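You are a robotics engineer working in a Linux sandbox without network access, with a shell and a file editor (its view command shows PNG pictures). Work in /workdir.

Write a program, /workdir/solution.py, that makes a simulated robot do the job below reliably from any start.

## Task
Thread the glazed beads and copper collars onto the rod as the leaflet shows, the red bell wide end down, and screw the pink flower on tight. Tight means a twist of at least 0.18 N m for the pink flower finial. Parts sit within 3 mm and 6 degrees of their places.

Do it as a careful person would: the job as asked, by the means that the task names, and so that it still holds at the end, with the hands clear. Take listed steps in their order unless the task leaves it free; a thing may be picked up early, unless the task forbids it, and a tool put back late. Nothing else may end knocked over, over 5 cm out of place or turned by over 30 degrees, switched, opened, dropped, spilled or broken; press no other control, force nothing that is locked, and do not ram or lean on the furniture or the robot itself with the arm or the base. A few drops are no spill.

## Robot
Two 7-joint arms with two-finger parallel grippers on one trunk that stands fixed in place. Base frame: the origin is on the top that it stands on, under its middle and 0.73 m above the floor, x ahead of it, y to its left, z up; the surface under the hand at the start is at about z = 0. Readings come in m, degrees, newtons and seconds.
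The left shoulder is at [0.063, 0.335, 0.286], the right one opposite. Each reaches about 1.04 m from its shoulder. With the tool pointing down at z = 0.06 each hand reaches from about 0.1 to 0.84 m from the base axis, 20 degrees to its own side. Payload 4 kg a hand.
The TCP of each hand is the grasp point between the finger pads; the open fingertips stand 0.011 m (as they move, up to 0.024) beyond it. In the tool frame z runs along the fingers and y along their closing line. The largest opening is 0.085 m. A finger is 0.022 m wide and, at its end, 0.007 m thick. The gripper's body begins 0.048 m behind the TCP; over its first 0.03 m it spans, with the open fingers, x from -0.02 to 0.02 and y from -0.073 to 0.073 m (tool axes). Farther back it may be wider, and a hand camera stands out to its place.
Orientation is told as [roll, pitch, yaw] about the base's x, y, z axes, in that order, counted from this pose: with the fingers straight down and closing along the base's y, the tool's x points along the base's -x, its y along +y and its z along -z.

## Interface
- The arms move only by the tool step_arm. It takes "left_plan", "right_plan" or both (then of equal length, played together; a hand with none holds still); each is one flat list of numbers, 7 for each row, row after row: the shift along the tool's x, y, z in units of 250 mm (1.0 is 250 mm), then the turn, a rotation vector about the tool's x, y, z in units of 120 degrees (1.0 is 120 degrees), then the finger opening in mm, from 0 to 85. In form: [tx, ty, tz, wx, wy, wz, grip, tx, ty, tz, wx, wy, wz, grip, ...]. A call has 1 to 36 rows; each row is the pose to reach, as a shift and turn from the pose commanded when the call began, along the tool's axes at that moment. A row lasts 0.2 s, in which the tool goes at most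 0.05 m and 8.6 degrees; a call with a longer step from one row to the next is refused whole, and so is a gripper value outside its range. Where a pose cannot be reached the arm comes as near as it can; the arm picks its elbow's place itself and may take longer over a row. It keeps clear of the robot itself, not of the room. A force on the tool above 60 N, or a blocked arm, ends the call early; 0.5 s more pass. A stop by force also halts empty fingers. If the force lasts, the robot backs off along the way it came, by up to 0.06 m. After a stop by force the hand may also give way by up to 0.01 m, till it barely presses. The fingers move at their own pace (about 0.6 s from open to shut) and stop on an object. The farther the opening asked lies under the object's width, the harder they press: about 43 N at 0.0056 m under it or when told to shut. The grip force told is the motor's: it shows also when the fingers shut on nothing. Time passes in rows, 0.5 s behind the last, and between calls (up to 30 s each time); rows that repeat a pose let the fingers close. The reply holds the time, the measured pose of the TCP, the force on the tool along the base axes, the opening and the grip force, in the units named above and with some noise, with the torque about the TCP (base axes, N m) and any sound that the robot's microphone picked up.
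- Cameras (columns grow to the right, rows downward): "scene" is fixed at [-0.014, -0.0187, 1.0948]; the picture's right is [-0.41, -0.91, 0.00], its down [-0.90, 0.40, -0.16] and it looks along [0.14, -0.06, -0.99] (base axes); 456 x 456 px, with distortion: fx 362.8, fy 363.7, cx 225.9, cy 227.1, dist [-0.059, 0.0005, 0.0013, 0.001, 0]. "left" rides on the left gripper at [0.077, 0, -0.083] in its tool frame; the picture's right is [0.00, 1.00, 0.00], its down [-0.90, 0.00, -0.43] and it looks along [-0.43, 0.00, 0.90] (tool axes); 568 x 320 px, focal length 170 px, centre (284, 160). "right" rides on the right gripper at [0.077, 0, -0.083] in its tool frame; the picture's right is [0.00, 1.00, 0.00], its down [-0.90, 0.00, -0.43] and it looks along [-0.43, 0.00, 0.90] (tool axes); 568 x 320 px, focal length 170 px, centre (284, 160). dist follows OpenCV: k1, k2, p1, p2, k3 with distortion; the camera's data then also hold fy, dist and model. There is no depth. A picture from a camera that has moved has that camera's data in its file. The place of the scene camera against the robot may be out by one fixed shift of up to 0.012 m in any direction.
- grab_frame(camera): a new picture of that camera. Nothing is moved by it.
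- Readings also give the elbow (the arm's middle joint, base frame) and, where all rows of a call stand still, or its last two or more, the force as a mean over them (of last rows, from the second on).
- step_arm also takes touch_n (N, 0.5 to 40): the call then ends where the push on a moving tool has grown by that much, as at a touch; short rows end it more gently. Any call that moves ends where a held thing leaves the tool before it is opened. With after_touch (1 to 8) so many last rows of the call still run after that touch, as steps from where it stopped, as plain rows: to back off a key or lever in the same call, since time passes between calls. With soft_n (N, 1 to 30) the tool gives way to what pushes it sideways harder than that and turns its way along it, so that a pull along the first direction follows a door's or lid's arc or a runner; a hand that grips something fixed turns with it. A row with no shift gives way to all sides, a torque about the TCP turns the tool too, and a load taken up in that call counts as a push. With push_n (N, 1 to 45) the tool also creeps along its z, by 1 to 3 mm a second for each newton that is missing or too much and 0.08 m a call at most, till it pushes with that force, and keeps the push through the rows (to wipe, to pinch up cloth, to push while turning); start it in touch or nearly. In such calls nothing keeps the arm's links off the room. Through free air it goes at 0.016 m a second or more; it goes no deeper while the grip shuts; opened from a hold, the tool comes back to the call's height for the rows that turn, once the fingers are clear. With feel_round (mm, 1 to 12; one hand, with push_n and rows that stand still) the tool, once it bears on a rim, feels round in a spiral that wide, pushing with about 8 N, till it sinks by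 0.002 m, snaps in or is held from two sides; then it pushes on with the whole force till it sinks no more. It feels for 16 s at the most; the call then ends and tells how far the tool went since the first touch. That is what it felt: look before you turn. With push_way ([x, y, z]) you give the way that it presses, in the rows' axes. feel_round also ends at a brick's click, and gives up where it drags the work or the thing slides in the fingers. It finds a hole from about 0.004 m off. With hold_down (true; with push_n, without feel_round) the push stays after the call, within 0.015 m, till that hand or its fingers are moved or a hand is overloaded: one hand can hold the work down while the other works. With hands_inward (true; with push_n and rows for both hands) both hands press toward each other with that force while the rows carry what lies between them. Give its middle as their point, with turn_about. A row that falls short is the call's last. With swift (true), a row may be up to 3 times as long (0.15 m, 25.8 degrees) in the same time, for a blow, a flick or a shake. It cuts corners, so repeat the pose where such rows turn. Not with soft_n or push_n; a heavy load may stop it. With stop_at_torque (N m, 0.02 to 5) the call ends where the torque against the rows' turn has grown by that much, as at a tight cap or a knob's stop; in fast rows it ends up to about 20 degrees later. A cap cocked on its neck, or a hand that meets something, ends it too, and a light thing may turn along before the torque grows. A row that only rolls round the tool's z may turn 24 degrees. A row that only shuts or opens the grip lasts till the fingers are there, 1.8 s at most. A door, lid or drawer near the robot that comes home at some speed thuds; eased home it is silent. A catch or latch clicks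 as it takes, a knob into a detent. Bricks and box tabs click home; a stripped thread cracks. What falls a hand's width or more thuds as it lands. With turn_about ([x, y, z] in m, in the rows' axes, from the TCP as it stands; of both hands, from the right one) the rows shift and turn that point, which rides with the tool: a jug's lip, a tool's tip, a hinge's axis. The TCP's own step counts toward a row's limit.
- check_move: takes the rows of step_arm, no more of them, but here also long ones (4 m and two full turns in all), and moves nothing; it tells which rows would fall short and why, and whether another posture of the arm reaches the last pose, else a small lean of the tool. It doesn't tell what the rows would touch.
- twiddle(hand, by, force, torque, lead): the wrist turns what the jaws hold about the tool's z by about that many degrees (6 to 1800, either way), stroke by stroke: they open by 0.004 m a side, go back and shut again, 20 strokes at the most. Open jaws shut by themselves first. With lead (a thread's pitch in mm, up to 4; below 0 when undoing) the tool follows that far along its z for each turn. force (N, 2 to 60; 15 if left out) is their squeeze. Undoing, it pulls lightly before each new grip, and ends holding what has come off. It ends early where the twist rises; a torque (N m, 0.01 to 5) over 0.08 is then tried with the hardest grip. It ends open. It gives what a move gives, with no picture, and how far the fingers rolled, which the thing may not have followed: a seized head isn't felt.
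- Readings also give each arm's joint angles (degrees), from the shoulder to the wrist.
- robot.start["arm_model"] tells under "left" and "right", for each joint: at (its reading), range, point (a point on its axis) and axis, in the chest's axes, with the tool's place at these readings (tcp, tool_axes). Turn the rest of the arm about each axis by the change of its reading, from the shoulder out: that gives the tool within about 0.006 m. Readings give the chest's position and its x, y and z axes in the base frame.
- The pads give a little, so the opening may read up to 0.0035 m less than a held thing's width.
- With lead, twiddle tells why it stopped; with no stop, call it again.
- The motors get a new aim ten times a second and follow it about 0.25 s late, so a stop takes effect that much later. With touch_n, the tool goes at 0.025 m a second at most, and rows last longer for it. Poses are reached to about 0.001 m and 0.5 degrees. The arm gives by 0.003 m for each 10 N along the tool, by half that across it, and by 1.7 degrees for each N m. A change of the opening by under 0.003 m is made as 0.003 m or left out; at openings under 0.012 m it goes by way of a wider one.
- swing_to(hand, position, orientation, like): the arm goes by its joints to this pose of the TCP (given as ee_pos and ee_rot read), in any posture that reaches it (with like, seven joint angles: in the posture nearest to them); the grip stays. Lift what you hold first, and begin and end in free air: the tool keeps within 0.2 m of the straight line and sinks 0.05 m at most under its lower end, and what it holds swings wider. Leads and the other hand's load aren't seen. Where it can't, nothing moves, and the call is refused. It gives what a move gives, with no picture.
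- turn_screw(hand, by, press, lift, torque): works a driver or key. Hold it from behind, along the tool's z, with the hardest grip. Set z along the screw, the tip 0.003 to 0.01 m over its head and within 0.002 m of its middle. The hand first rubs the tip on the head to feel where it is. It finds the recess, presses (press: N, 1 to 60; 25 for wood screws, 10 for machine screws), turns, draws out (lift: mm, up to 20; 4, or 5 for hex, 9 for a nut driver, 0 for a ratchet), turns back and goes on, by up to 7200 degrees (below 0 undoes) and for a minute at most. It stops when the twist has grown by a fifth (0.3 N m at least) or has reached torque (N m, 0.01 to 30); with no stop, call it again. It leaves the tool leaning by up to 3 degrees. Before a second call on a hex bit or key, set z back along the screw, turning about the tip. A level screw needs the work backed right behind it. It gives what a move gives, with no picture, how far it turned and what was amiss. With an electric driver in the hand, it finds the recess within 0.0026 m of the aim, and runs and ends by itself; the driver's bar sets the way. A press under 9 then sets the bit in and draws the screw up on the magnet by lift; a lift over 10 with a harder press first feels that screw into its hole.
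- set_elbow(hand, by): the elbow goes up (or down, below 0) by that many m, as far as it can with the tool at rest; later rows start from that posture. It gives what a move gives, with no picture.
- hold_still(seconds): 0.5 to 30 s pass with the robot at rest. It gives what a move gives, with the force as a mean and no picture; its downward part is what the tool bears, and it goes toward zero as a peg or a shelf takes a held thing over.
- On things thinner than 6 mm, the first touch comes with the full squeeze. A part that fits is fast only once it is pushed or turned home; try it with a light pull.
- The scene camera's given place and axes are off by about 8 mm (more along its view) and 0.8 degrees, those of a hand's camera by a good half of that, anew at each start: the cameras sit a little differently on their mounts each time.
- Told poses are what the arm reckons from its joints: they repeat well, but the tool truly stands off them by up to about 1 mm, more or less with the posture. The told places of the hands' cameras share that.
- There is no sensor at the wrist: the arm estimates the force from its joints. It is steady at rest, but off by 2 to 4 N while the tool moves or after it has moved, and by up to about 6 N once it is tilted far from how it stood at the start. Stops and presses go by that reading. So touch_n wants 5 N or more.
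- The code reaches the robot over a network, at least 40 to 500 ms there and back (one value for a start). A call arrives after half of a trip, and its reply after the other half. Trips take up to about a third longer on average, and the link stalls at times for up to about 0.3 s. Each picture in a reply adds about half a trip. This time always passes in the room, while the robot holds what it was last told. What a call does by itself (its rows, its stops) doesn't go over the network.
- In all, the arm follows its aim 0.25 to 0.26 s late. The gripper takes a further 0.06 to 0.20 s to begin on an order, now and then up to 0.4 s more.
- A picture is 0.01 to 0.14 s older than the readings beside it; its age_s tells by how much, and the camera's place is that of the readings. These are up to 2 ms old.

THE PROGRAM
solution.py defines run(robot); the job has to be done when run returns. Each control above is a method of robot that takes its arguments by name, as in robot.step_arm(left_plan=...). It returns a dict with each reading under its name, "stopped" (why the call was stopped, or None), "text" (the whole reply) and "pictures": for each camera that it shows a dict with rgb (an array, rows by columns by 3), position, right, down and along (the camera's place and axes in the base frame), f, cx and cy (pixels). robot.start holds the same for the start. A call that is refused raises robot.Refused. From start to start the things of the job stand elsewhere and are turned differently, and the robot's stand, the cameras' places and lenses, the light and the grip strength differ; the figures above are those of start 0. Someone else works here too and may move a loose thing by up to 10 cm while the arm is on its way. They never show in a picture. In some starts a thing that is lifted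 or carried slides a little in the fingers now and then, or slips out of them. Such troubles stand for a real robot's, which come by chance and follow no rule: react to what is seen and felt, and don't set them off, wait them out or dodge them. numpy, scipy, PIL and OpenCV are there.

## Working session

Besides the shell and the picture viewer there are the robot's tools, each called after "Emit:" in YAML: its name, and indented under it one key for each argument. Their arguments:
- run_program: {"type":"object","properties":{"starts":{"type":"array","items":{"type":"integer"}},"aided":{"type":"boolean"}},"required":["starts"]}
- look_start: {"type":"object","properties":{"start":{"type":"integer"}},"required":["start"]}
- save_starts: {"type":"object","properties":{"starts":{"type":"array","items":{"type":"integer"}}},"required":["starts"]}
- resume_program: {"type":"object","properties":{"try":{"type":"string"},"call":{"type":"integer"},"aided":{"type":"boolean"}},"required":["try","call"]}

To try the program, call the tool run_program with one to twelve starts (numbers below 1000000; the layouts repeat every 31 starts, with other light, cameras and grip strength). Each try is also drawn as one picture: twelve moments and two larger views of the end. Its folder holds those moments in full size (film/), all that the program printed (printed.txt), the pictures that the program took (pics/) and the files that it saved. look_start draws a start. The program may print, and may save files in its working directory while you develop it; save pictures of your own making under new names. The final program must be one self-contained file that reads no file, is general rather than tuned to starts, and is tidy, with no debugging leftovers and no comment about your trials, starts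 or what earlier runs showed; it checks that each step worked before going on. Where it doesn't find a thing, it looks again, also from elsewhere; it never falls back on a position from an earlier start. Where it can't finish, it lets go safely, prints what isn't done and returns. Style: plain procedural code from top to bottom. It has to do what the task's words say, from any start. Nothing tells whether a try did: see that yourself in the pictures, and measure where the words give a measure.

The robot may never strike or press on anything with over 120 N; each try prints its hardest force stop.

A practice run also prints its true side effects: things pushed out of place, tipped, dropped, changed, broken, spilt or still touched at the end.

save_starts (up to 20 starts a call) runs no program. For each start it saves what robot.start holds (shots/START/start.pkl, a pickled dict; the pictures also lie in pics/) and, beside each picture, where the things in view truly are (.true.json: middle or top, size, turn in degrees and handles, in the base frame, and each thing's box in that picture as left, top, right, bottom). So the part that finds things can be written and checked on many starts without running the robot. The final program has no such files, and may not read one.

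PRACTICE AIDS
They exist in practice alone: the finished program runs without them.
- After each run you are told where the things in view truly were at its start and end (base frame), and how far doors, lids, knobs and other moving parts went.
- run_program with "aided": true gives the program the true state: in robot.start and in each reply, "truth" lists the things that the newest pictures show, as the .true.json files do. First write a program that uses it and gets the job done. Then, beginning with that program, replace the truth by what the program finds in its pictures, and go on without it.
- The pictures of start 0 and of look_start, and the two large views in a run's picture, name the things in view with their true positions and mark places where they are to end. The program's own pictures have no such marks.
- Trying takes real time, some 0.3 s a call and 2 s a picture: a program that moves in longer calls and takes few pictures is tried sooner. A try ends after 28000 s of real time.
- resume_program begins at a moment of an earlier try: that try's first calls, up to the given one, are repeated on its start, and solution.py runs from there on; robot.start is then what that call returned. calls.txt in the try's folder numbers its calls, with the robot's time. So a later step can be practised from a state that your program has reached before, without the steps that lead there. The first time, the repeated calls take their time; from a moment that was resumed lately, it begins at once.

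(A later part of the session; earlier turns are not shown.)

View /workdir/work/a.png

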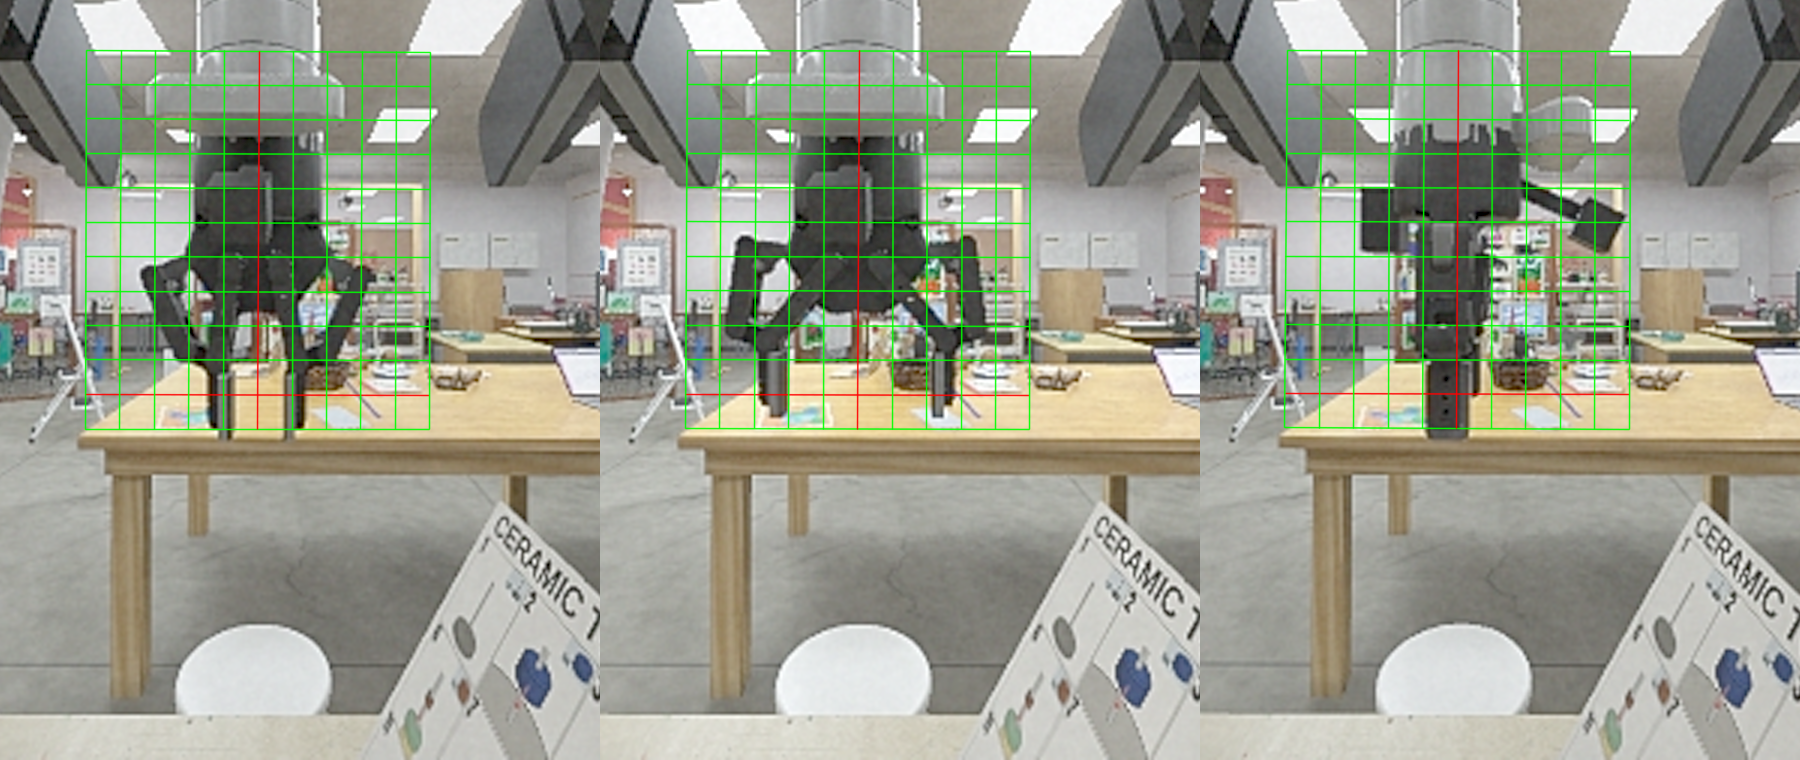

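View /workdir/work/b.png

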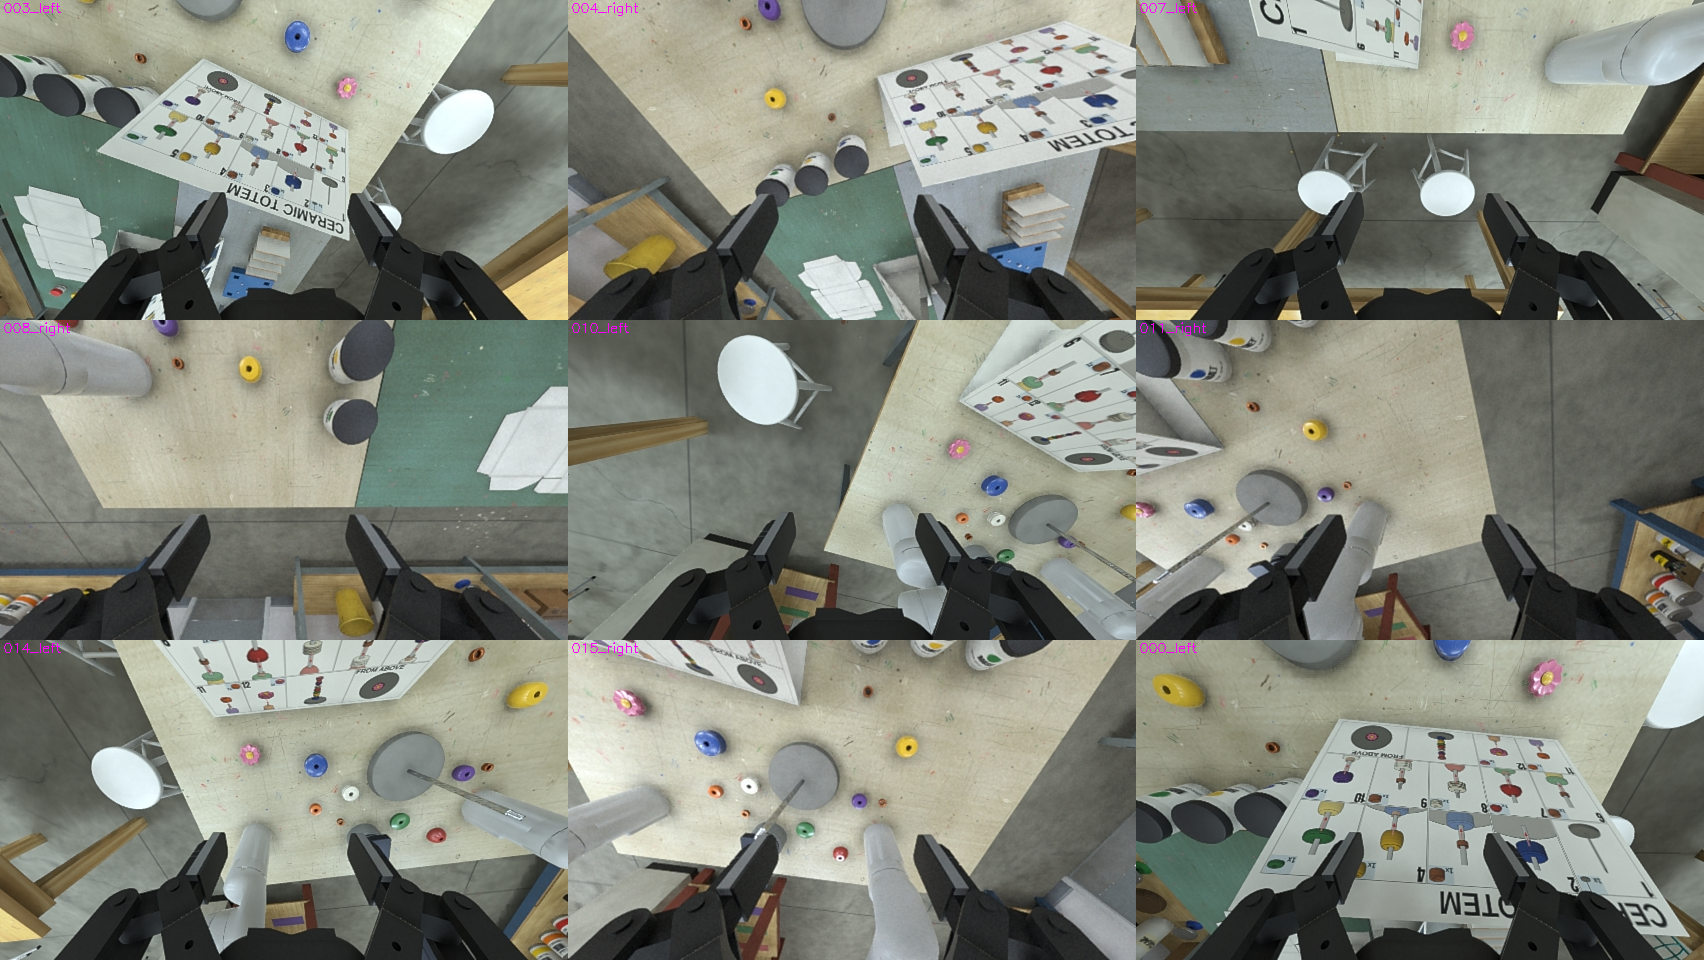

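```bash
mkdir -p /workdir/src; cd /workdir; cat > src/a_head.py <<'E'
"""Build the ceramic totem: thread the beads and collars in the leaflet's order, screw the flower on.

The hand cameras find the parts. Each bead is held with the hand leaning over, so that the rod
passes beside the gripper and the bead is guided all the way down instead of being let fall.
Lengths are in m and angles in degrees; places are in the base frame unless said otherwise.
"""
import cv2
import numpy as np
from scipy import ndimage
from scipy.optimize import least_squares
from scipy.spatial.transform import Rotation

# The leaflet's steps, from the base up.
ORDER = ["blue", "collar", "yellow", "green", "collar", "red", "white", "collar", "purple",
         "orange", "flower"]

# Width, height, and the height at which the pads should bear.
SIZE = {"blue": (0.056, 0.028, 0.014), "collar": (0.021, 0.011, 0.008),
        "yellow": (0.048, 0.038, 0.019), "green": (0.056, 0.016, 0.008),
        "red": (0.052, 0.028, 0.006), "white": (0.042, 0.024, 0.012),
        "purple": (0.044, 0.026, 0.013), "orange": (0.036, 0.018, 0.009),
        "flower": (0.051, 0.026, 0.014)}
BASE_RADIUS, BASE_TOP, ROD_RADIUS, ROD_TOP = 0.09, 0.032, 0.005, 0.256
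TALLEST = 0.27              # nothing on the table is higher

HANDS = ("left", "right")
SIDE = {"left": 1.0, "right": -1.0}
SHOULDER = np.array([0.06, 0.33, 0.286])        # the left one; the right arm is its mirror image
UPPER_ARM, FOREARM, WRIST_TO_TCP = 0.4208, 0.3143, 0.3095
JOINT_LIMITS = np.array([175.0, 126.0, 175.0, 145.0, 175.0, 117.0, 175.0])
UP = np.array([0.0, 0.0, 1.0])

LEAN = 35.0                 # with this lean of the hand the rod passes beside it
TIP_GAP = 0.002             # fingertips above whatever the part stands on
SPARE_OPENING = 0.016       # jaws wider than the part on the way in
HOVER = 0.075               # height above the grip from which a part is looked at
TRAVEL_Z = 0.36             # height of the TCP between places

MAP_CELL, MAP_CORNER, MAP_SHAPE = 0.005, np.array([-0.4, -0.9]), (270, 360)
E
cat > src/b_geom.py <<'E'


# ---------------------------------------------------------------- hand and arm geometry

def outward(azimuth):
    """The level unit vector at this angle from the base's x."""
    return np.array([np.cos(np.radians(azimuth)), np.sin(np.radians(azimuth)), 0.0])


def aim(azimuth, lean):
    """Tool axes (columns) with the camera toward the azimuth and the wrist leaning that way."""
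    sin, cos = np.sin(np.radians(lean)), np.cos(np.radians(lean))
    x = cos * outward(azimuth) - sin * UP
    z = -sin * outward(azimuth) - cos * UP
    return np.column_stack([x, np.cross(z, x), z])


def bearing(hand, point):
    """The direction in which a point lies from the hand's shoulder."""
    return np.degrees(np.arctan2(point[1] - SIDE[hand] * SHOULDER[1], point[0] - SHOULDER[0]))


def fingertip(opening):
    """How far the fingertips stand beyond the TCP: they swing on an arc."""
    return np.sqrt(0.05715 ** 2 - (opening / 2 - 0.0057) ** 2) - 0.03287


def pad_point(width, height, lean):
    """Where on the pads (tool frame) a thing is held that is widest at this height."""
    sin, cos = np.sin(np.radians(lean)), np.cos(np.radians(lean))
    room = height - TIP_GAP
    x = np.sign(sin) * max(0.0, 0.011 - room / max(2 * abs(sin), 1e-6))
    return np.array([x, 0.0, fingertip(width) - (room - (0.011 - abs(x)) * abs(sin)) / cos])


def box_points(x, y, z, spacing):
    """Points that fill a box given by its three ranges."""
    ticks = [np.linspace(a, b, int(np.ceil(abs(b - a) / spacing)) + 1) for a, b in (x, y, z)]
    return np.stack(np.meshgrid(*ticks), -1).reshape(-1, 3)


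def hand_points(opening, width):
    """Points (tool frame) on the hand while it shuts from an opening to a width."""
    inner, outer, tip = width / 2, opening / 2, fingertip(width)
    finger = np.vstack([
        box_points((-0.011, 0.011), (inner, outer + 0.007), (tip - 0.018, tip), 0.009),
        box_points((-0.011, 0.011), (inner, outer + 0.013), (tip - 0.04, tip - 0.018), 0.012),
        box_points((-0.016, 0.016), (inner, outer + 0.03), (-0.04, -0.022), 0.02),
        box_points((-0.02, 0.02), (0.0, 0.07), (-0.09, -0.05), 0.02)])
    turn = np.radians(np.arange(0, 360, 30))
    wrist = [np.column_stack([r * np.cos(turn), r * np.sin(turn), np.full(12, -back)])
             for back, r in ((0.1, 0.04), (0.13, 0.04), (0.16, 0.04), (0.19, 0.04), (0.22, 0.046),
                             (0.25, 0.05), (0.28, 0.06), (0.31, 0.065), (0.35, 0.05))]
    camera = box_points((0.067, 0.098), (-0.014, 0.014), (-0.115, -0.085), 0.016)
    socket = box_points((-0.053, -0.04), (-0.018, 0.018), (-0.12, -0.085), 0.02)
    module = box_points((0.04, 0.082), (-0.048, 0.048), (-0.172, -0.135), 0.025)
    return np.vstack([finger, finger * [1, -1, 1], camera, socket, module] + wrist)


def zyz_angles(frames):
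    """The turns about z, y and z (the middle one positive) that make up these frames."""
    first = np.arctan2(frames[:, 1, 2], frames[:, 0, 2])
    middle = np.arccos(np.clip(frames[:, 2, 2], -1, 1))
    last = np.arctan2(frames[:, 2, 1], -frames[:, 2, 0])
    return np.degrees([first, middle, last])


def wrap(angle):
    return (angle + 180.0) % 360.0 - 180.0


def unit(vectors):
    return vectors / np.maximum(np.linalg.norm(vectors, axis=-1, keepdims=True), 1e-12)


def postures(hand, places, axes, swivel):
    """Joint angles, elbows and wrists for TCP places, the elbow swung from upright by swivel."""
    mirror = np.array([1.0, SIDE[hand], 1.0])
    axes = axes * np.outer(mirror, mirror)
    wrist = places * mirror - WRIST_TO_TCP * axes[:, 2]
    span = np.linalg.norm(wrist - SHOULDER, axis=1, keepdims=True)
    line = (wrist - SHOULDER) / span
    above = unit(UP - line * line[:, 2:])
    swung = np.cos(np.radians(swivel)) * above + np.sin(np.radians(swivel)) * np.cross(line, above)
    cos = np.clip((UPPER_ARM ** 2 + span ** 2 - FOREARM ** 2) / (2 * UPPER_ARM * span), -1, 1)
    upper = cos * line + np.sqrt(1 - cos ** 2) * swung
    elbow = SHOULDER + UPPER_ARM * upper
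    fore = unit(wrist - elbow)
    hinge = np.cross(swung, line)
    j1, j2, j3 = zyz_angles(np.stack([np.cross(hinge, upper), hinge, upper], -1))
    back = np.abs(j3) > 90
    j1, j2, j3 = wrap(j1 + 180 * back), np.where(back, -j2, j2), wrap(j3 + 180 * back)
    j4 = np.degrees(np.arccos(np.clip(np.sum(upper * fore, 1), -1, 1)))
    j5, j6, j7 = zyz_angles(np.stack([np.cross(hinge, fore), hinge, fore], 1) @ (axes * [-1, -1, 1]))
    return np.column_stack([-j1, j2, j3, j4, j5, j6, j7]), elbow * mirror, wrist * mirror


# ---------------------------------------------------------------- clearances

def gap_to_cylinder(points, centre, radius, top):
    """Distance of points from an upright cylinder that stands on the table."""
    side = np.hypot(points[..., 0] - centre[0], points[..., 1] - centre[1]) - radius
    over = points[..., 2] - top
    return np.where((side > 0) & (over > 0), np.hypot(side, over), np.maximum(side, over))


def gap_to_box(points, low, high):
    beyond = np.maximum(np.array(low) - points, points - np.array(high))
    return np.linalg.norm(np.maximum(beyond, 0), axis=-1) + np.minimum(beyond.max(-1), 0)


def gap_to_rod(points, start, end, radius):
    start, along = np.array(start), np.array(end) - np.array(start)
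    share = np.clip((points - start) @ along / (along @ along), 0, 1)
    return np.linalg.norm(points - start - share[..., None] * along, axis=-1) - radius


def gap_to_trunk(points):
    """Distance from the robot's fixed pieces: the camera mast and the two arm columns."""
    folded = np.stack([points[..., 0], np.abs(points[..., 1]), points[..., 2]], -1)
    return np.min([gap_to_cylinder(points, (0, 0), 0.051, 0.06),
                   gap_to_box(points, (-0.13, -0.027, 0.06), (0.072, 0.027, 0.098)),
                   gap_to_rod(points, (-0.01, 0, 0.09), (-0.16, 0, 0.75), 0.02),
                   gap_to_cylinder(folded, SHOULDER, 0.047, 0.2),
                   gap_to_rod(folded, SHOULDER - 0.06 * UP, SHOULDER, 0.065),
                   gap_to_box(folded, (0.0, 0.3, 0.0), (0.06, 0.36, 0.09))], axis=0)


def map_cells(points):
    """The map's row and column under each point."""
    cells = np.rint((points[..., :2] - MAP_CORNER) / MAP_CELL).astype(int)
    return tuple(np.moveaxis(np.clip(cells, 0, np.array(MAP_SHAPE) - 1), -1, 0))


def gap_to_room(job, points, but=None):
    """Distance from the totem, the loose parts (but one) and the tall things on the map."""
    gaps = [gap_to_cylinder(points, job["rod"], BASE_RADIUS, BASE_TOP),
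            gap_to_cylinder(points, job["rod"], 0.03, TALLEST),
            np.maximum(job["room"][map_cells(points)], points[..., 2] - TALLEST)]
    for part in job["parts"]:
        if part is not but:
            width, height, _ = SIZE[part["kind"]]
            gaps.append(gap_to_cylinder(points, part["at"], width / 2,
                                        part["at"][2] + height / 2))
    return np.min(gaps, axis=0)


def best_posture(hand, places, axes):
    """The strain of the easiest way for the arm to follow these places, and its joint angles."""
    best = (np.inf, None)
    for swivel in (0, -25, 25, -50, 50):
        joints, elbows, wrists = postures(hand, places, axes, swivel)
        spare = JOINT_LIMITS - np.abs(joints)
        if spare.min() < 2 or joints[:, 3].min() < 15:
            continue
        if len(places) > 1 and np.abs(np.diff(joints[:, 4:], axis=0)).max() > 70:
            continue
        shoulder = SHOULDER * [1, SIDE[hand], 1]
        share = np.linspace(0, 1, 6)[:, None, None]
        links = np.vstack([elbows + share * (wrists - elbows),
                           elbows + 0.5 * share * (shoulder - elbows)])
        room = gap_to_trunk(links).min() - 0.05
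        if room < 0 or elbows[:, 2].min() < TALLEST + 0.08:
            continue
        strain = (abs(swivel) / 50 + np.sum(np.maximum(0, 1 - spare.min(0) / 20) ** 2) * 2
                  + max(0, 1 - joints[:, 5].min() / 30) + max(0, 1 - joints[:, 3].min() / 45)
                  + max(0, 1 - room / 0.04))
        if strain < best[0]:
            best = (strain, joints)
    return best


def way_out(grip_at, azimuth, slant):
    """The TCP's places from a grip up to the travel height, backing off at first by slant."""
    hover = grip_at + HOVER * UP + slant * outward(azimuth)
    top = np.array([hover[0], hover[1], TRAVEL_Z])
    return np.array([grip_at, (grip_at + hover) / 2] + list(np.linspace(hover, top, 5)))


def plan_grips(job, part, leans, azimuths=range(0, 360, 10), hands=HANDS):
    """Ways to take a part (or put it) where it is said to be, the safest first."""
    width, height, bears = SIZE[part["kind"]]
    shape = hand_points(width + SPARE_OPENING, width)
    contact = np.array([part["at"][0], part["at"][1], part["at"][2] - height / 2 + bears])
    grips = []
    for lean in leans:
        for azimuth in azimuths:
            axes = aim(azimuth, lean)
            grip_at = contact - axes @ pad_point(width, bears, lean)
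            for slant in (0.0, 0.05):
                way = way_out(grip_at, azimuth, slant)
                points = way[:, None] + shape @ axes.T
                gap = min(gap_to_room(job, points[:5], part).min(),
                          gap_to_trunk(points).min() - 0.002)
                if gap < 0.002:
                    continue
                for hand in hands:
                    strain, joints = best_posture(hand, way, axes)
                    if joints is not None:
                        cost = strain + 4 * max(0, 1 - gap / 0.02) ** 2 + 10 * slant
                        grips.append({"hand": hand, "azimuth": azimuth, "lean": lean, "axes": axes,
                                      "way": way, "joints": joints[-1], "gap": gap, "cost": cost})
                if gap > 0.02:
                    break
    return sorted(grips, key=lambda grip: grip["cost"])
E
cat > work/truthjob.py <<'E'
def kind_of(name):
    w=name.split()
    if 'collar' in w: return 'collar'
    if 'finial' in w: return 'flower'
    if 'bead' in w: return w[0]
def truth_room(things):
    X,Y=np.meshgrid(MAP_CORNER[0]+MAP_CELL*np.arange(MAP_SHAPE[0]),MAP_CORNER[1]+MAP_CELL*np.arange(MAP_SHAPE[1]),indexing='ij')
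    B=np.zeros(MAP_SHAPE,bool)
    for o in things:
        c=o['centre']
        if 'jar' in o['name']: B|=np.hypot(X-c[0],Y-c[1])<0.046
        if 'leaflet' in o['name']:
            a=np.radians(o['yaw']);u=(X-c[0])*np.cos(a)+(Y-c[1])*np.sin(a);v=-(X-c[0])*np.sin(a)+(Y-c[1])*np.cos(a)
            B|=(abs(u)<.213)&(abs(v)<.1)
    return ndimage.distance_transform_edt(~B)*MAP_CELL-MAP_CELL
def truth_job(things):
    job={'parts':[{'kind':kind_of(o['name']),'at':np.array(o['centre'])} for o in things if kind_of(o['name'])]}
    job['rod']=np.array([o['centre'][:2]+[0.] for o in things if 'base' in o['name']][0])
    job['room']=truth_room(things)
    return job
E
cat > work/evalplan.py <<'E'
import pickle,time
exec(open('src/a_head.py').read()+open('src/b_geom.py').read()+open('work/truthjob.py').read())
print(postures('left',np.array([[0.42,0.16,0.4]]),aim(200,0),0)[0].round(1), postures('right',np.array([[0.42,-0.16,0.4]]),aim(-200,0),0)[0].round(1))
print(postures('left',np.array([[0.3055,-0.1925,0.057]]),aim(150,35),0)[0].round(1))
allt=pickle.load(open('work/allt.pkl','rb'))
t0=time.time();n=0
for i in range(31):
    job=truth_job(allt[i])
    for p in job['parts']:
        g=plan_grips(job,p,[0 if p['kind']=='flower' else LEAN]);n+=1
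        if not g or g[0]['cost']>1.2:
            s=lambda g:'none' if not g else '%d %s az %d lean %d gap %.3f cost %.1f'%(len(g),g[0]['hand'],g[0]['azimuth'],g[0]['lean'],g[0]['gap'],g[0]['cost'])
            print(i,p['kind'],p['at'][:2],s(g),'| alt',s(plan_grips(job,p,[-20,0,20,35,42])))
print((time.time()-t0)/n)
E
python3 work/evalplan.py
```

```text
[[ 25.3  11.5   0.   76.4   0.   92.  134.7]] [[ 25.3  11.5   0.   76.4   0.   92.  134.7]]
[[ 78.1  44.3   0.  107.3  83.1  25.5  55.3]]
0 yellow [ 0.167 -0.316] 15 right az 0 lean 35 gap 0.019 cost 1.3 | alt 34 right az 350 lean 42 gap 0.019 cost 1.1
1 flower [0.426 0.117] 4 left az 200 lean 0 gap 0.002 cost 3.3 | alt 89 right az 150 lean 20 gap 0.025 cost 0.0
2 collar [0.059 0.1  ] 1 right az 40 lean 35 gap 0.032 cost 1.8 | alt 89 right az 50 lean 0 gap 0.023 cost 0.0
2 flower [0.312 0.334] 36 left az 0 lean 0 gap 0.044 cost 2.2 | alt 147 left az 40 lean 20 gap 0.067 cost 0.0
4 collar [0.059 0.072] 1 right az 40 lean 35 gap 0.013 cost 1.8 | alt 45 right az 50 lean 20 gap 0.016 cost 0.4
6 collar [ 0.167 -0.222] 39 left az 90 lean 35 gap 0.011 cost 1.2 | alt 186 left az 70 lean 0 gap 0.022 cost 0.0
6 flower [0.337 0.32 ] 36 left az 0 lean 0 gap 0.065 cost 1.5 | alt 152 left az 50 lean 20 gap 0.038 cost 0.0
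9 flower [0.343 0.356] 36 left az 0 lean 0 gap 0.038 cost 1.3 | alt 151 left az 60 lean 20 gap 0.052 cost 0.0
10 flower [0.439 0.318] 2 left az 180 lean 0 gap 0.002 cost 3.8 | alt 48 right az 200 lean 42 gap 0.021 cost 0.0
14 flower [0.318 0.239] 36 left az 60 lean 0 gap 0.020 cost 1.6 | alt 148 right az 20 lean -20 gap 0.024 cost 0.0
15 collar [0.056 0.112] 7 right az 40 lean 35 gap 0.029 cost 2.0 | alt 145 right az 40 lean 0 gap 0.021 cost 0.0
15 flower [0.421 0.07 ] 4 left az 170 lean 0 gap 0.002 cost 3.2 | alt 26 left az 100 lean 20 gap 0.008 cost 1.7
16 yellow [ 0.07  -0.058] 8 left az 340 lean 35 gap 0.014 cost 1.5 | alt 46 left az 300 lean 20 gap 0.011 cost 1.2
16 collar [0.011 0.092] 7 right az 30 lean 35 gap 0.010 cost 1.5 | alt 58 right az 90 lean 0 gap 0.016 cost 0.2
17 collar [ 0.151 -0.293] 12 left az 20 lean 35 gap 0.010 cost 1.2 | alt 31 left az 20 lean 20 gap 0.016 cost 0.9
19 collar [0.179 0.007] 32 right az 110 lean 35 gap 0.018 cost 1.4 | alt 322 right az 330 lean -20 gap 0.022 cost 0.0
20 flower [0.282 0.373] none | alt 94 right az 290 lean 42 gap 0.042 cost 0.0
21 collar [0.073 0.027] 2 right az 0 lean 35 gap 0.004 cost 3.0 | alt 14 right az 0 lean 35 gap 0.004 cost 3.0
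21 orange [0.207 0.236] 1 right az 200 lean 35 gap 0.003 cost 3.0 | alt 40 right az 100 lean 0 gap 0.014 cost 0.6
22 collar [ 0.145 -0.352] 15 left az 40 lean 35 gap 0.009 cost 1.7 | alt 34 left az 30 lean 42 gap 0.010 cost 1.7
22 flower [0.32  0.247] 36 left az 0 lean 0 gap 0.054 cost 1.6 | alt 172 right az 20 lean -20 gap 0.061 cost 0.0
23 flower [0.171 0.297] none | alt 83 right az 320 lean 35 gap 0.026 cost 0.0
25 white [0.435 0.081] 15 left az 200 lean 35 gap 0.004 cost 2.7 | alt 29 left az 120 lean 20 gap 0.013 cost 0.9
27 green [ 0.045 -0.106] 2 left az 320 lean 35 gap 0.012 cost 2.4 | alt 59 left az 310 lean 0 gap 0.020 cost 0.0
27 flower [0.312 0.285] 39 left az 130 lean 0 gap 0.020 cost 2.1 | alt 134 right az 40 lean -20 gap 0.030 cost 0.0
28 blue [ 0.363 -0.041] 12 right az 160 lean 35 gap 0.006 cost 2.0 | alt 158 right az 130 lean -20 gap 0.020 cost 0.0
28 red [-0.033 -0.329] 8 right az 180 lean 35 gap 0.013 cost 2.6 | alt 18 right az 180 lean 42 gap 0.014 cost 2.1
0.21765569022467904
```

```bash
cd /workdir; cat > src/d_motion.py <<'E'


# ---------------------------------------------------------------- moving

class Trouble(Exception):
    """A step did not work; the message says what was seen or felt."""


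def place_of(job, hand):
    return np.array(job["reading"][hand + "_ee_pos"])


def axes_of(job, hand):
    turn = Rotation.from_euler("xyz", job["reading"][hand + "_ee_rot"], degrees=True)
    return turn.as_matrix() * [-1, 1, -1]


def rows_through(job, hand, places, axes, pace):
    """Rows that take the TCP through the places, at most pace apart, turning it evenly to axes."""
    start, was = place_of(job, hand), job["axes"][hand]
    turn = np.degrees(Rotation.from_matrix(was.T @ axes).as_rotvec())
    path = [start]
    for place in places:
        count = max(np.linalg.norm(place - path[-1]) / pace,
                    np.linalg.norm(turn) / len(places) / (160 * pace), 1)
        path += list(np.linspace(path[-1], place, int(np.ceil(count)) + 1)[1:])
    return [[*(was.T @ (place - start) / 0.25), *(turn * (i + 1) / (len(path) - 1) / 120),
             job["opening"][hand]] for i, place in enumerate(path[1:])]


def flat_plan(hand, rows):
    return {hand + "_plan": [float(number) for row in rows for number in row]}


def in_reach(job, hand, places, axes=None):
    """Whether the arm could follow these places from its present posture."""
    rows = rows_through(job, hand, places, job["axes"][hand] if axes is None else axes, 0.5)
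    return "fall short" not in job["robot"].check_move(**flat_plan(hand, rows))["text"]


def move(job, hand, places, axes=None, pace=0.04, **options):
    """Go through the places in straight lines; tell whether the hand got there unstopped."""
    axes = job["axes"][hand] if axes is None else axes
    rows = rows_through(job, hand, places, axes, pace)
    job["reading"] = job["robot"].step_arm(**flat_plan(hand, rows), **options)
    off = np.degrees(Rotation.from_matrix(axes.T @ axes_of(job, hand)).magnitude())
    job["axes"][hand] = axes if off < 1.5 else axes_of(job, hand)
    return (not job["reading"]["stopped"] and off < 1.5
            and np.linalg.norm(place_of(job, hand) - places[-1]) < 0.004)


def shift(job, hand, by, **options):
    return move(job, hand, [place_of(job, hand) + by], **options)


def settle(job, hand, place, within=0.0005):
    """Take up what the arm has left over on its way to a place."""
    for _ in range(3):
        if np.linalg.norm(place_of(job, hand) - place) > within:
            move(job, hand, [place])


def set_jaws(job, hand, opening):
    """Open or shut the jaws where they are and tell how wide they then stand."""
    job["opening"][hand] = min(85.0, 1000 * opening)
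    row = [0, 0, 0, 0, 0, 0, job["opening"][hand]]
    job["reading"] = job["robot"].step_arm(**flat_plan(hand, [row, row]))
    return job["reading"][hand + "_width"]


def rise(job, hand):
    """Go straight up to the travel height."""
    climb = TRAVEL_Z - place_of(job, hand)[2]
    if climb > 0.005:
        shift(job, hand, climb * UP)
    if place_of(job, hand)[2] < TRAVEL_Z - 0.03:
        raise Trouble(f"the {hand} hand could not rise")


def swing(job, hand, place, axes, joints=None):
    """Bring a raised hand to a raised pose, in a known posture; tell whether it got there."""
    if joints is None:
        joints = best_posture(hand, place[None], axes)[1]
        joints = None if joints is None else joints[0]
    like = {} if joints is None else {"like": joints.tolist()}
    turn = Rotation.from_matrix(axes * [-1, 1, -1]).as_euler("xyz", degrees=True)
    try:
        job["reading"] = job["robot"].swing_to(hand=hand, position=place.tolist(),
                                               orientation=turn.tolist(), **like)
    except job["robot"].Refused:
        return in_reach(job, hand, [place], axes) and move(job, hand, [place], axes)
    there = not job["reading"]["stopped"] and np.linalg.norm(place_of(job, hand) - place) < 0.01
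    job["axes"][hand] = axes if there else axes_of(job, hand)
    return there


def go_to_view(job, hand, view):
    """Swing to a pose given as (x, y, z, azimuth, lean) for the left hand, mirrored for the right."""
    x, y, z, azimuth, lean = view
    rise(job, hand)
    return swing(job, hand, np.array([x, SIDE[hand] * y, z]), aim(SIDE[hand] * azimuth, lean))


def park(job, hand):
    """Put a hand away to its own side."""
    away = np.array([PARKED[0], SIDE[hand] * PARKED[1], PARKED[2]])
    if np.linalg.norm(place_of(job, hand) - away) > 0.02:
        go_to_view(job, hand, PARKED)


def travel(job, hand, place, axes, joints=None):
    """With the other hand parked, rise and swing to a raised pose, if need be by way of the middle."""
    park(job, HANDS[hand == "left"])
    rise(job, hand)
    return (swing(job, hand, place, axes, joints)
            or go_to_view(job, hand, MIDWAY) and swing(job, hand, place, axes, joints))
E
cat >> src/a_head.py <<'E'

# Poses (x, y, z, azimuth, lean) of the left hand; the right one takes their mirror images.
PARKED = (0.20, 0.58, 0.42, 60, -5)
MIDWAY = (0.42, 0.25, 0.42, 0, 0)
SURVEY = [(0.45, 0.33, 0.42, 140, -12), (0.36, 0.14, 0.44, -75, -12), (0.24, 0.13, 0.42, 0, -8),
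          (0.36, 0.26, 0.36, 60, 30), PARKED]
E
cat > work/aided_task.py <<'E'

import pickle,time
LOG=[]
def snap(job,hand,tag,**kw):
    r=job['robot'].grab_frame(camera=hand)
    rd={k:v for k,v in job['reading'].items() if k not in('pictures','truth','text')}
    LOG.append(dict(h=hand,tag=tag,pic=r['pictures'][hand],truth=r['truth'],read=rd,**kw))
    return r['truth']
def near(truth,kind,at):
    c=[o for o in truth if kind_of(o['name'])==kind]
    if not c: return None
    return min(c,key=lambda o:np.linalg.norm(np.array(o['centre'])-at))
def say(job,hand,*a):
    r=job['reading']; print('%.0f'%r['clock'],*a,'|',hand,r[hand+'_ee_pos'],r[hand+'_force'],r[hand+'_width'],np.int32(r[hand+'_joint angles']),str(r['stopped'])[:110],r.get('heard',''))
def rod_grip(job,hand,lean):
    best=None
    for az in range(0,360,10):
        axes=aim(az,lean); g=job['rod']-axes@pad_point(0.05,0.014,lean)*[1,1,0]
        way=np.array([g+z*UP for z in np.linspace(0.055 if lean else 0.26,TRAVEL_Z,6)])
        s,j=best_posture(hand,way,axes)
        if j is None: continue
        pts=way[:,None]+hand_points(0.072,0.02)@axes.T
        gap=min(gap_to_trunk(pts).min(),np.maximum(job["room"][map_cells(pts)], pts[..., 2] - TALLEST).min())
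        c=s+4*max(0,1-gap/0.04)**2+(abs(j[0,6])/200 if lean else abs(j[0,6]*SIDE[hand]+100)/100)
        if best is None or c<best['cost']: best=dict(cost=c,azimuth=az,axes=axes,way=way,joints=j[-1])
    return best
def take(job,part,leans):
    kind=part['kind'];w,h,b=SIZE[kind]
    for g in plan_grips(job,part,leans)[:8]:
        hand=g['hand']
        ok=travel(job,hand,g['way'][-1],g['axes'],g['joints']); say(job,hand,'travel',kind,g['azimuth'],g['lean'],'gap %.3f cost %.1f'%(g['gap'],g['cost']),np.int32(g['joints']),ok)
        if ok and in_reach(job,hand,[g['way'][2],g['way'][0],g['way'][2],g['way'][-1]]): break
        print('  not in reach')
    else: return None
    job['opening'][hand]=1000*(w+SPARE_OPENING)
    move(job,hand,[g['way'][2]])
    o=near(snap(job,hand,'hover',kind=kind),kind,part['at'])
    d=np.array(o['centre'])-part['at']
    if np.linalg.norm(d)>0.004 or o['tilt']>5:
        print('MOVED',kind,part['at'],o); part['at']=np.array(o['centre']); rise(job,hand); return None
    ok=move(job,hand,[g['way'][0]+0.004*UP],touch_n=8); settle(job,hand,g['way'][0]); say(job,hand,'down',ok,np.round(g['way'][0],4))
    set_jaws(job,hand,w-0.012); say(job,hand,'shut')
    o=near(snap(job,hand,'shut',kind=kind),kind,part['at']); print('   ',o['centre'],o['tilt'],'was',part['at'])
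    off=axes_of(job,hand).T@(part['at']-place_of(job,hand))
    ok=move(job,hand,[g['way'][2],g['way'][-1]],pace=0.03); say(job,hand,'lifted',ok)
    return dict(hand=hand,lean=g['lean'],off=off,part=part)
def run(robot):
    try: work(robot)
    finally:
        pickle.dump(LOG,open('log.pkl','wb'))
        print('.'*1500)
def lost(job,held):
    hand=held['hand'];kind=held['part']['kind']
    if job['reading'][hand+'_width']>SIZE[kind][0]-0.007: return False
    say(job,hand,'LOST',kind); job['reading']=job['robot'].hold_still(seconds=2); set_jaws(job,hand,0.085)
    for v in (SURVEY[2],SURVEY[0]):
        go_to_view(job,hand,v); T=snap(job,hand,'lost',kind=kind); print([o for o in T if kind_of(o['name'])==kind])
    known=[p['at'] for p in job['parts'] if p is not held['part']]+[job['rod']]
    c=[o for o in T if kind_of(o['name'])==kind and min(np.linalg.norm((np.array(o['centre'])-k)[:2]) for k in known)>0.005]
    if c: held['part']['at']=np.array(c[0]['centre'])
    if not c or c[0]['tilt']%180>5: raise Trouble('lost')
    return True
def work(robot):
    job={'robot':robot,'reading':robot.start,'opening':{h:85. for h in HANDS}}
    job['axes']={h:axes_of(job,h) for h in HANDS}
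    things=[]
    for h in HANDS: rise(job,h)
    for h in HANDS: park(job,h); say(job,h,'park')
    for h in HANDS:
        for v in SURVEY:
            ok=go_to_view(job,h,v); say(job,h,'view',ok)
            for o in snap(job,h,'survey'):
                if not any(p['name']==o['name'] and p['centre']==o['centre'] for p in things): things.append(o)
    job.update(truth_job(things)); print(len(job['parts']),'parts')
    top=BASE_TOP
    for kind in ORDER:
      for attempt in range(4):
        w,h,b=SIZE[kind]; lean=0 if kind=='flower' else LEAN
        part=[p for p in job['parts'] if p['kind']==kind][0]
        gs=plan_grips(job,part,[lean])
        if not gs or gs[0]['cost']>3.5:
            print('needs staging',kind); return
        held=take(job,part,[lean])
        if held is None or lost(job,held): continue
        hand=held['hand']; g=rod_grip(job,hand,lean)
        ok=travel(job,hand,g['way'][-1],g['axes'],g['joints']); say(job,hand,'at rod',ok,g['azimuth'],np.int32(g['joints']))
        if lost(job,held): continue
        def tcp(z): return job['rod']+(z+h/2)*UP-g['axes']@held['off']
        for side in (0.03,0):
            move(job,hand,[tcp(ROD_TOP+0.035)+side*g['axes'][:,1]],pace=0.03)
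            T=snap(job,hand,'rod',kind=kind)
        if lost(job,held): continue
        o=near(T,kind,job['rod']+0.3*UP); exp=place_of(job,hand)+axes_of(job,hand)@held['off']
        print('    held',o['centre'],o['tilt'],'err',np.round(1000*axes_of(job,hand).T@(o['centre']-exp),1))
        if np.linalg.norm(o['centre']-exp)>0.0018:
            print('SLID'); held['off']=axes_of(job,hand).T@(o['centre']-place_of(job,hand))
        job['rod'][:2]=[o for o in T if 'base' in o['name']][0]['centre'][:2]
        move(job,hand,[tcp(ROD_TOP+0.004)],pace=0.02); settle(job,hand,tcp(ROD_TOP+0.004)); say(job,hand,'over',np.round(tcp(ROD_TOP+0.004),4))
        ok=shift(job,hand,(top-0.004-ROD_TOP-0.004)*UP,touch_n=7)
        say(job,hand,'seat %.4f want %.4f'%((place_of(job,hand)+g['axes']@held['off'])[2]-h/2,top))
        snap(job,hand,'seat',kind=kind)
        if kind=='flower':
            for k in range(2):
                r=job['reading']=robot.twiddle(hand=hand,by=1500,force=20,torque=0.28,lead=1.25); say(job,hand,'twiddle',r.get('fingers rolled'),r.get('strokes'),r[hand+'_torque'])
                print([(o['name'],o['centre'],o['yaw']) for o in snap(job,hand,'screw',kind=kind) if 'base' in o['name'] or 'pink' in o['name']])
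                if r['stopped']: break
            job['axes'][hand]=axes_of(job,hand); job['opening'][hand]=70
        else:
            set_jaws(job,hand,w+0.016)
            shift(job,hand,0.05*outward(g['azimuth'])+0.04*UP)
            o=near(snap(job,hand,'stack',kind=kind),kind,job['rod']+(top+h/2)*UP); print('    sits',o['centre'],o['tilt'])
        rise(job,hand)
        job['parts']=[p for p in job['parts'] if p is not part]; top+=h
        break
    g=rod_grip(job,hand,LEAN); job['opening'][hand]=85
    travel(job,hand,g['way'][-1]+0.06*outward(g['azimuth']),g['axes'],g['joints']); shift(job,hand,-0.11*UP); snap(job,hand,'final'); park(job,hand)
E
cat src/a_head.py src/b_geom.py src/d_motion.py work/truthjob.py work/aided_task.py > solution.py; python3 - <<'E'
exec(open('/workdir/solution.py').read())
for v in SURVEY+[MIDWAY]: print(v,best_posture('left',np.array([v[:3]]),aim(*v[3:])))
E
```

```text
(0.45, 0.33, 0.42, 140, -12) (np.float64(0.4434695105680388), array([[   5.37893097,   17.85618179,    0.        ,   65.52873036,
           7.0736644 ,  106.417744  , -143.9597695 ]]))
(0.36, 0.14, 0.44, -75, -12) (np.float64(0.0), array([[24.2846514 , -0.18885215,  0.        , 83.62294361, -9.26230599,
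        88.91513142, 50.27053547]]))
(0.24, 0.13, 0.42, 0, -8) (np.float64(0.0), array([[ 55.60330268,  -9.69530322,   0.        ,  95.00538823,
          6.59431164,  90.14948605, -55.32437009]]))
(0.36, 0.26, 0.36, 60, 30) (np.float64(0.0), array([[ -9.62792856,  10.50977907,   0.        ,  92.67805598,
        -22.8039878 ,  96.48314281, -49.00060396]]))
(0.2, 0.58, 0.42, 60, -5) (np.float64(0.0), array([[-6.08292373e+01, -7.33830166e+00,  0.00000000e+00,
         9.27817554e+01, -7.22724503e-02,  8.95570677e+01,
         8.26640967e-01]]))
(0.42, 0.25, 0.42, 0, 0) (np.float64(0.0), array([[ 1.25288077e+01,  7.59148476e+00,  0.00000000e+00,
         7.75923638e+01, -7.97956069e-16,  9.48161514e+01,
        -1.25288077e+01]]))
```

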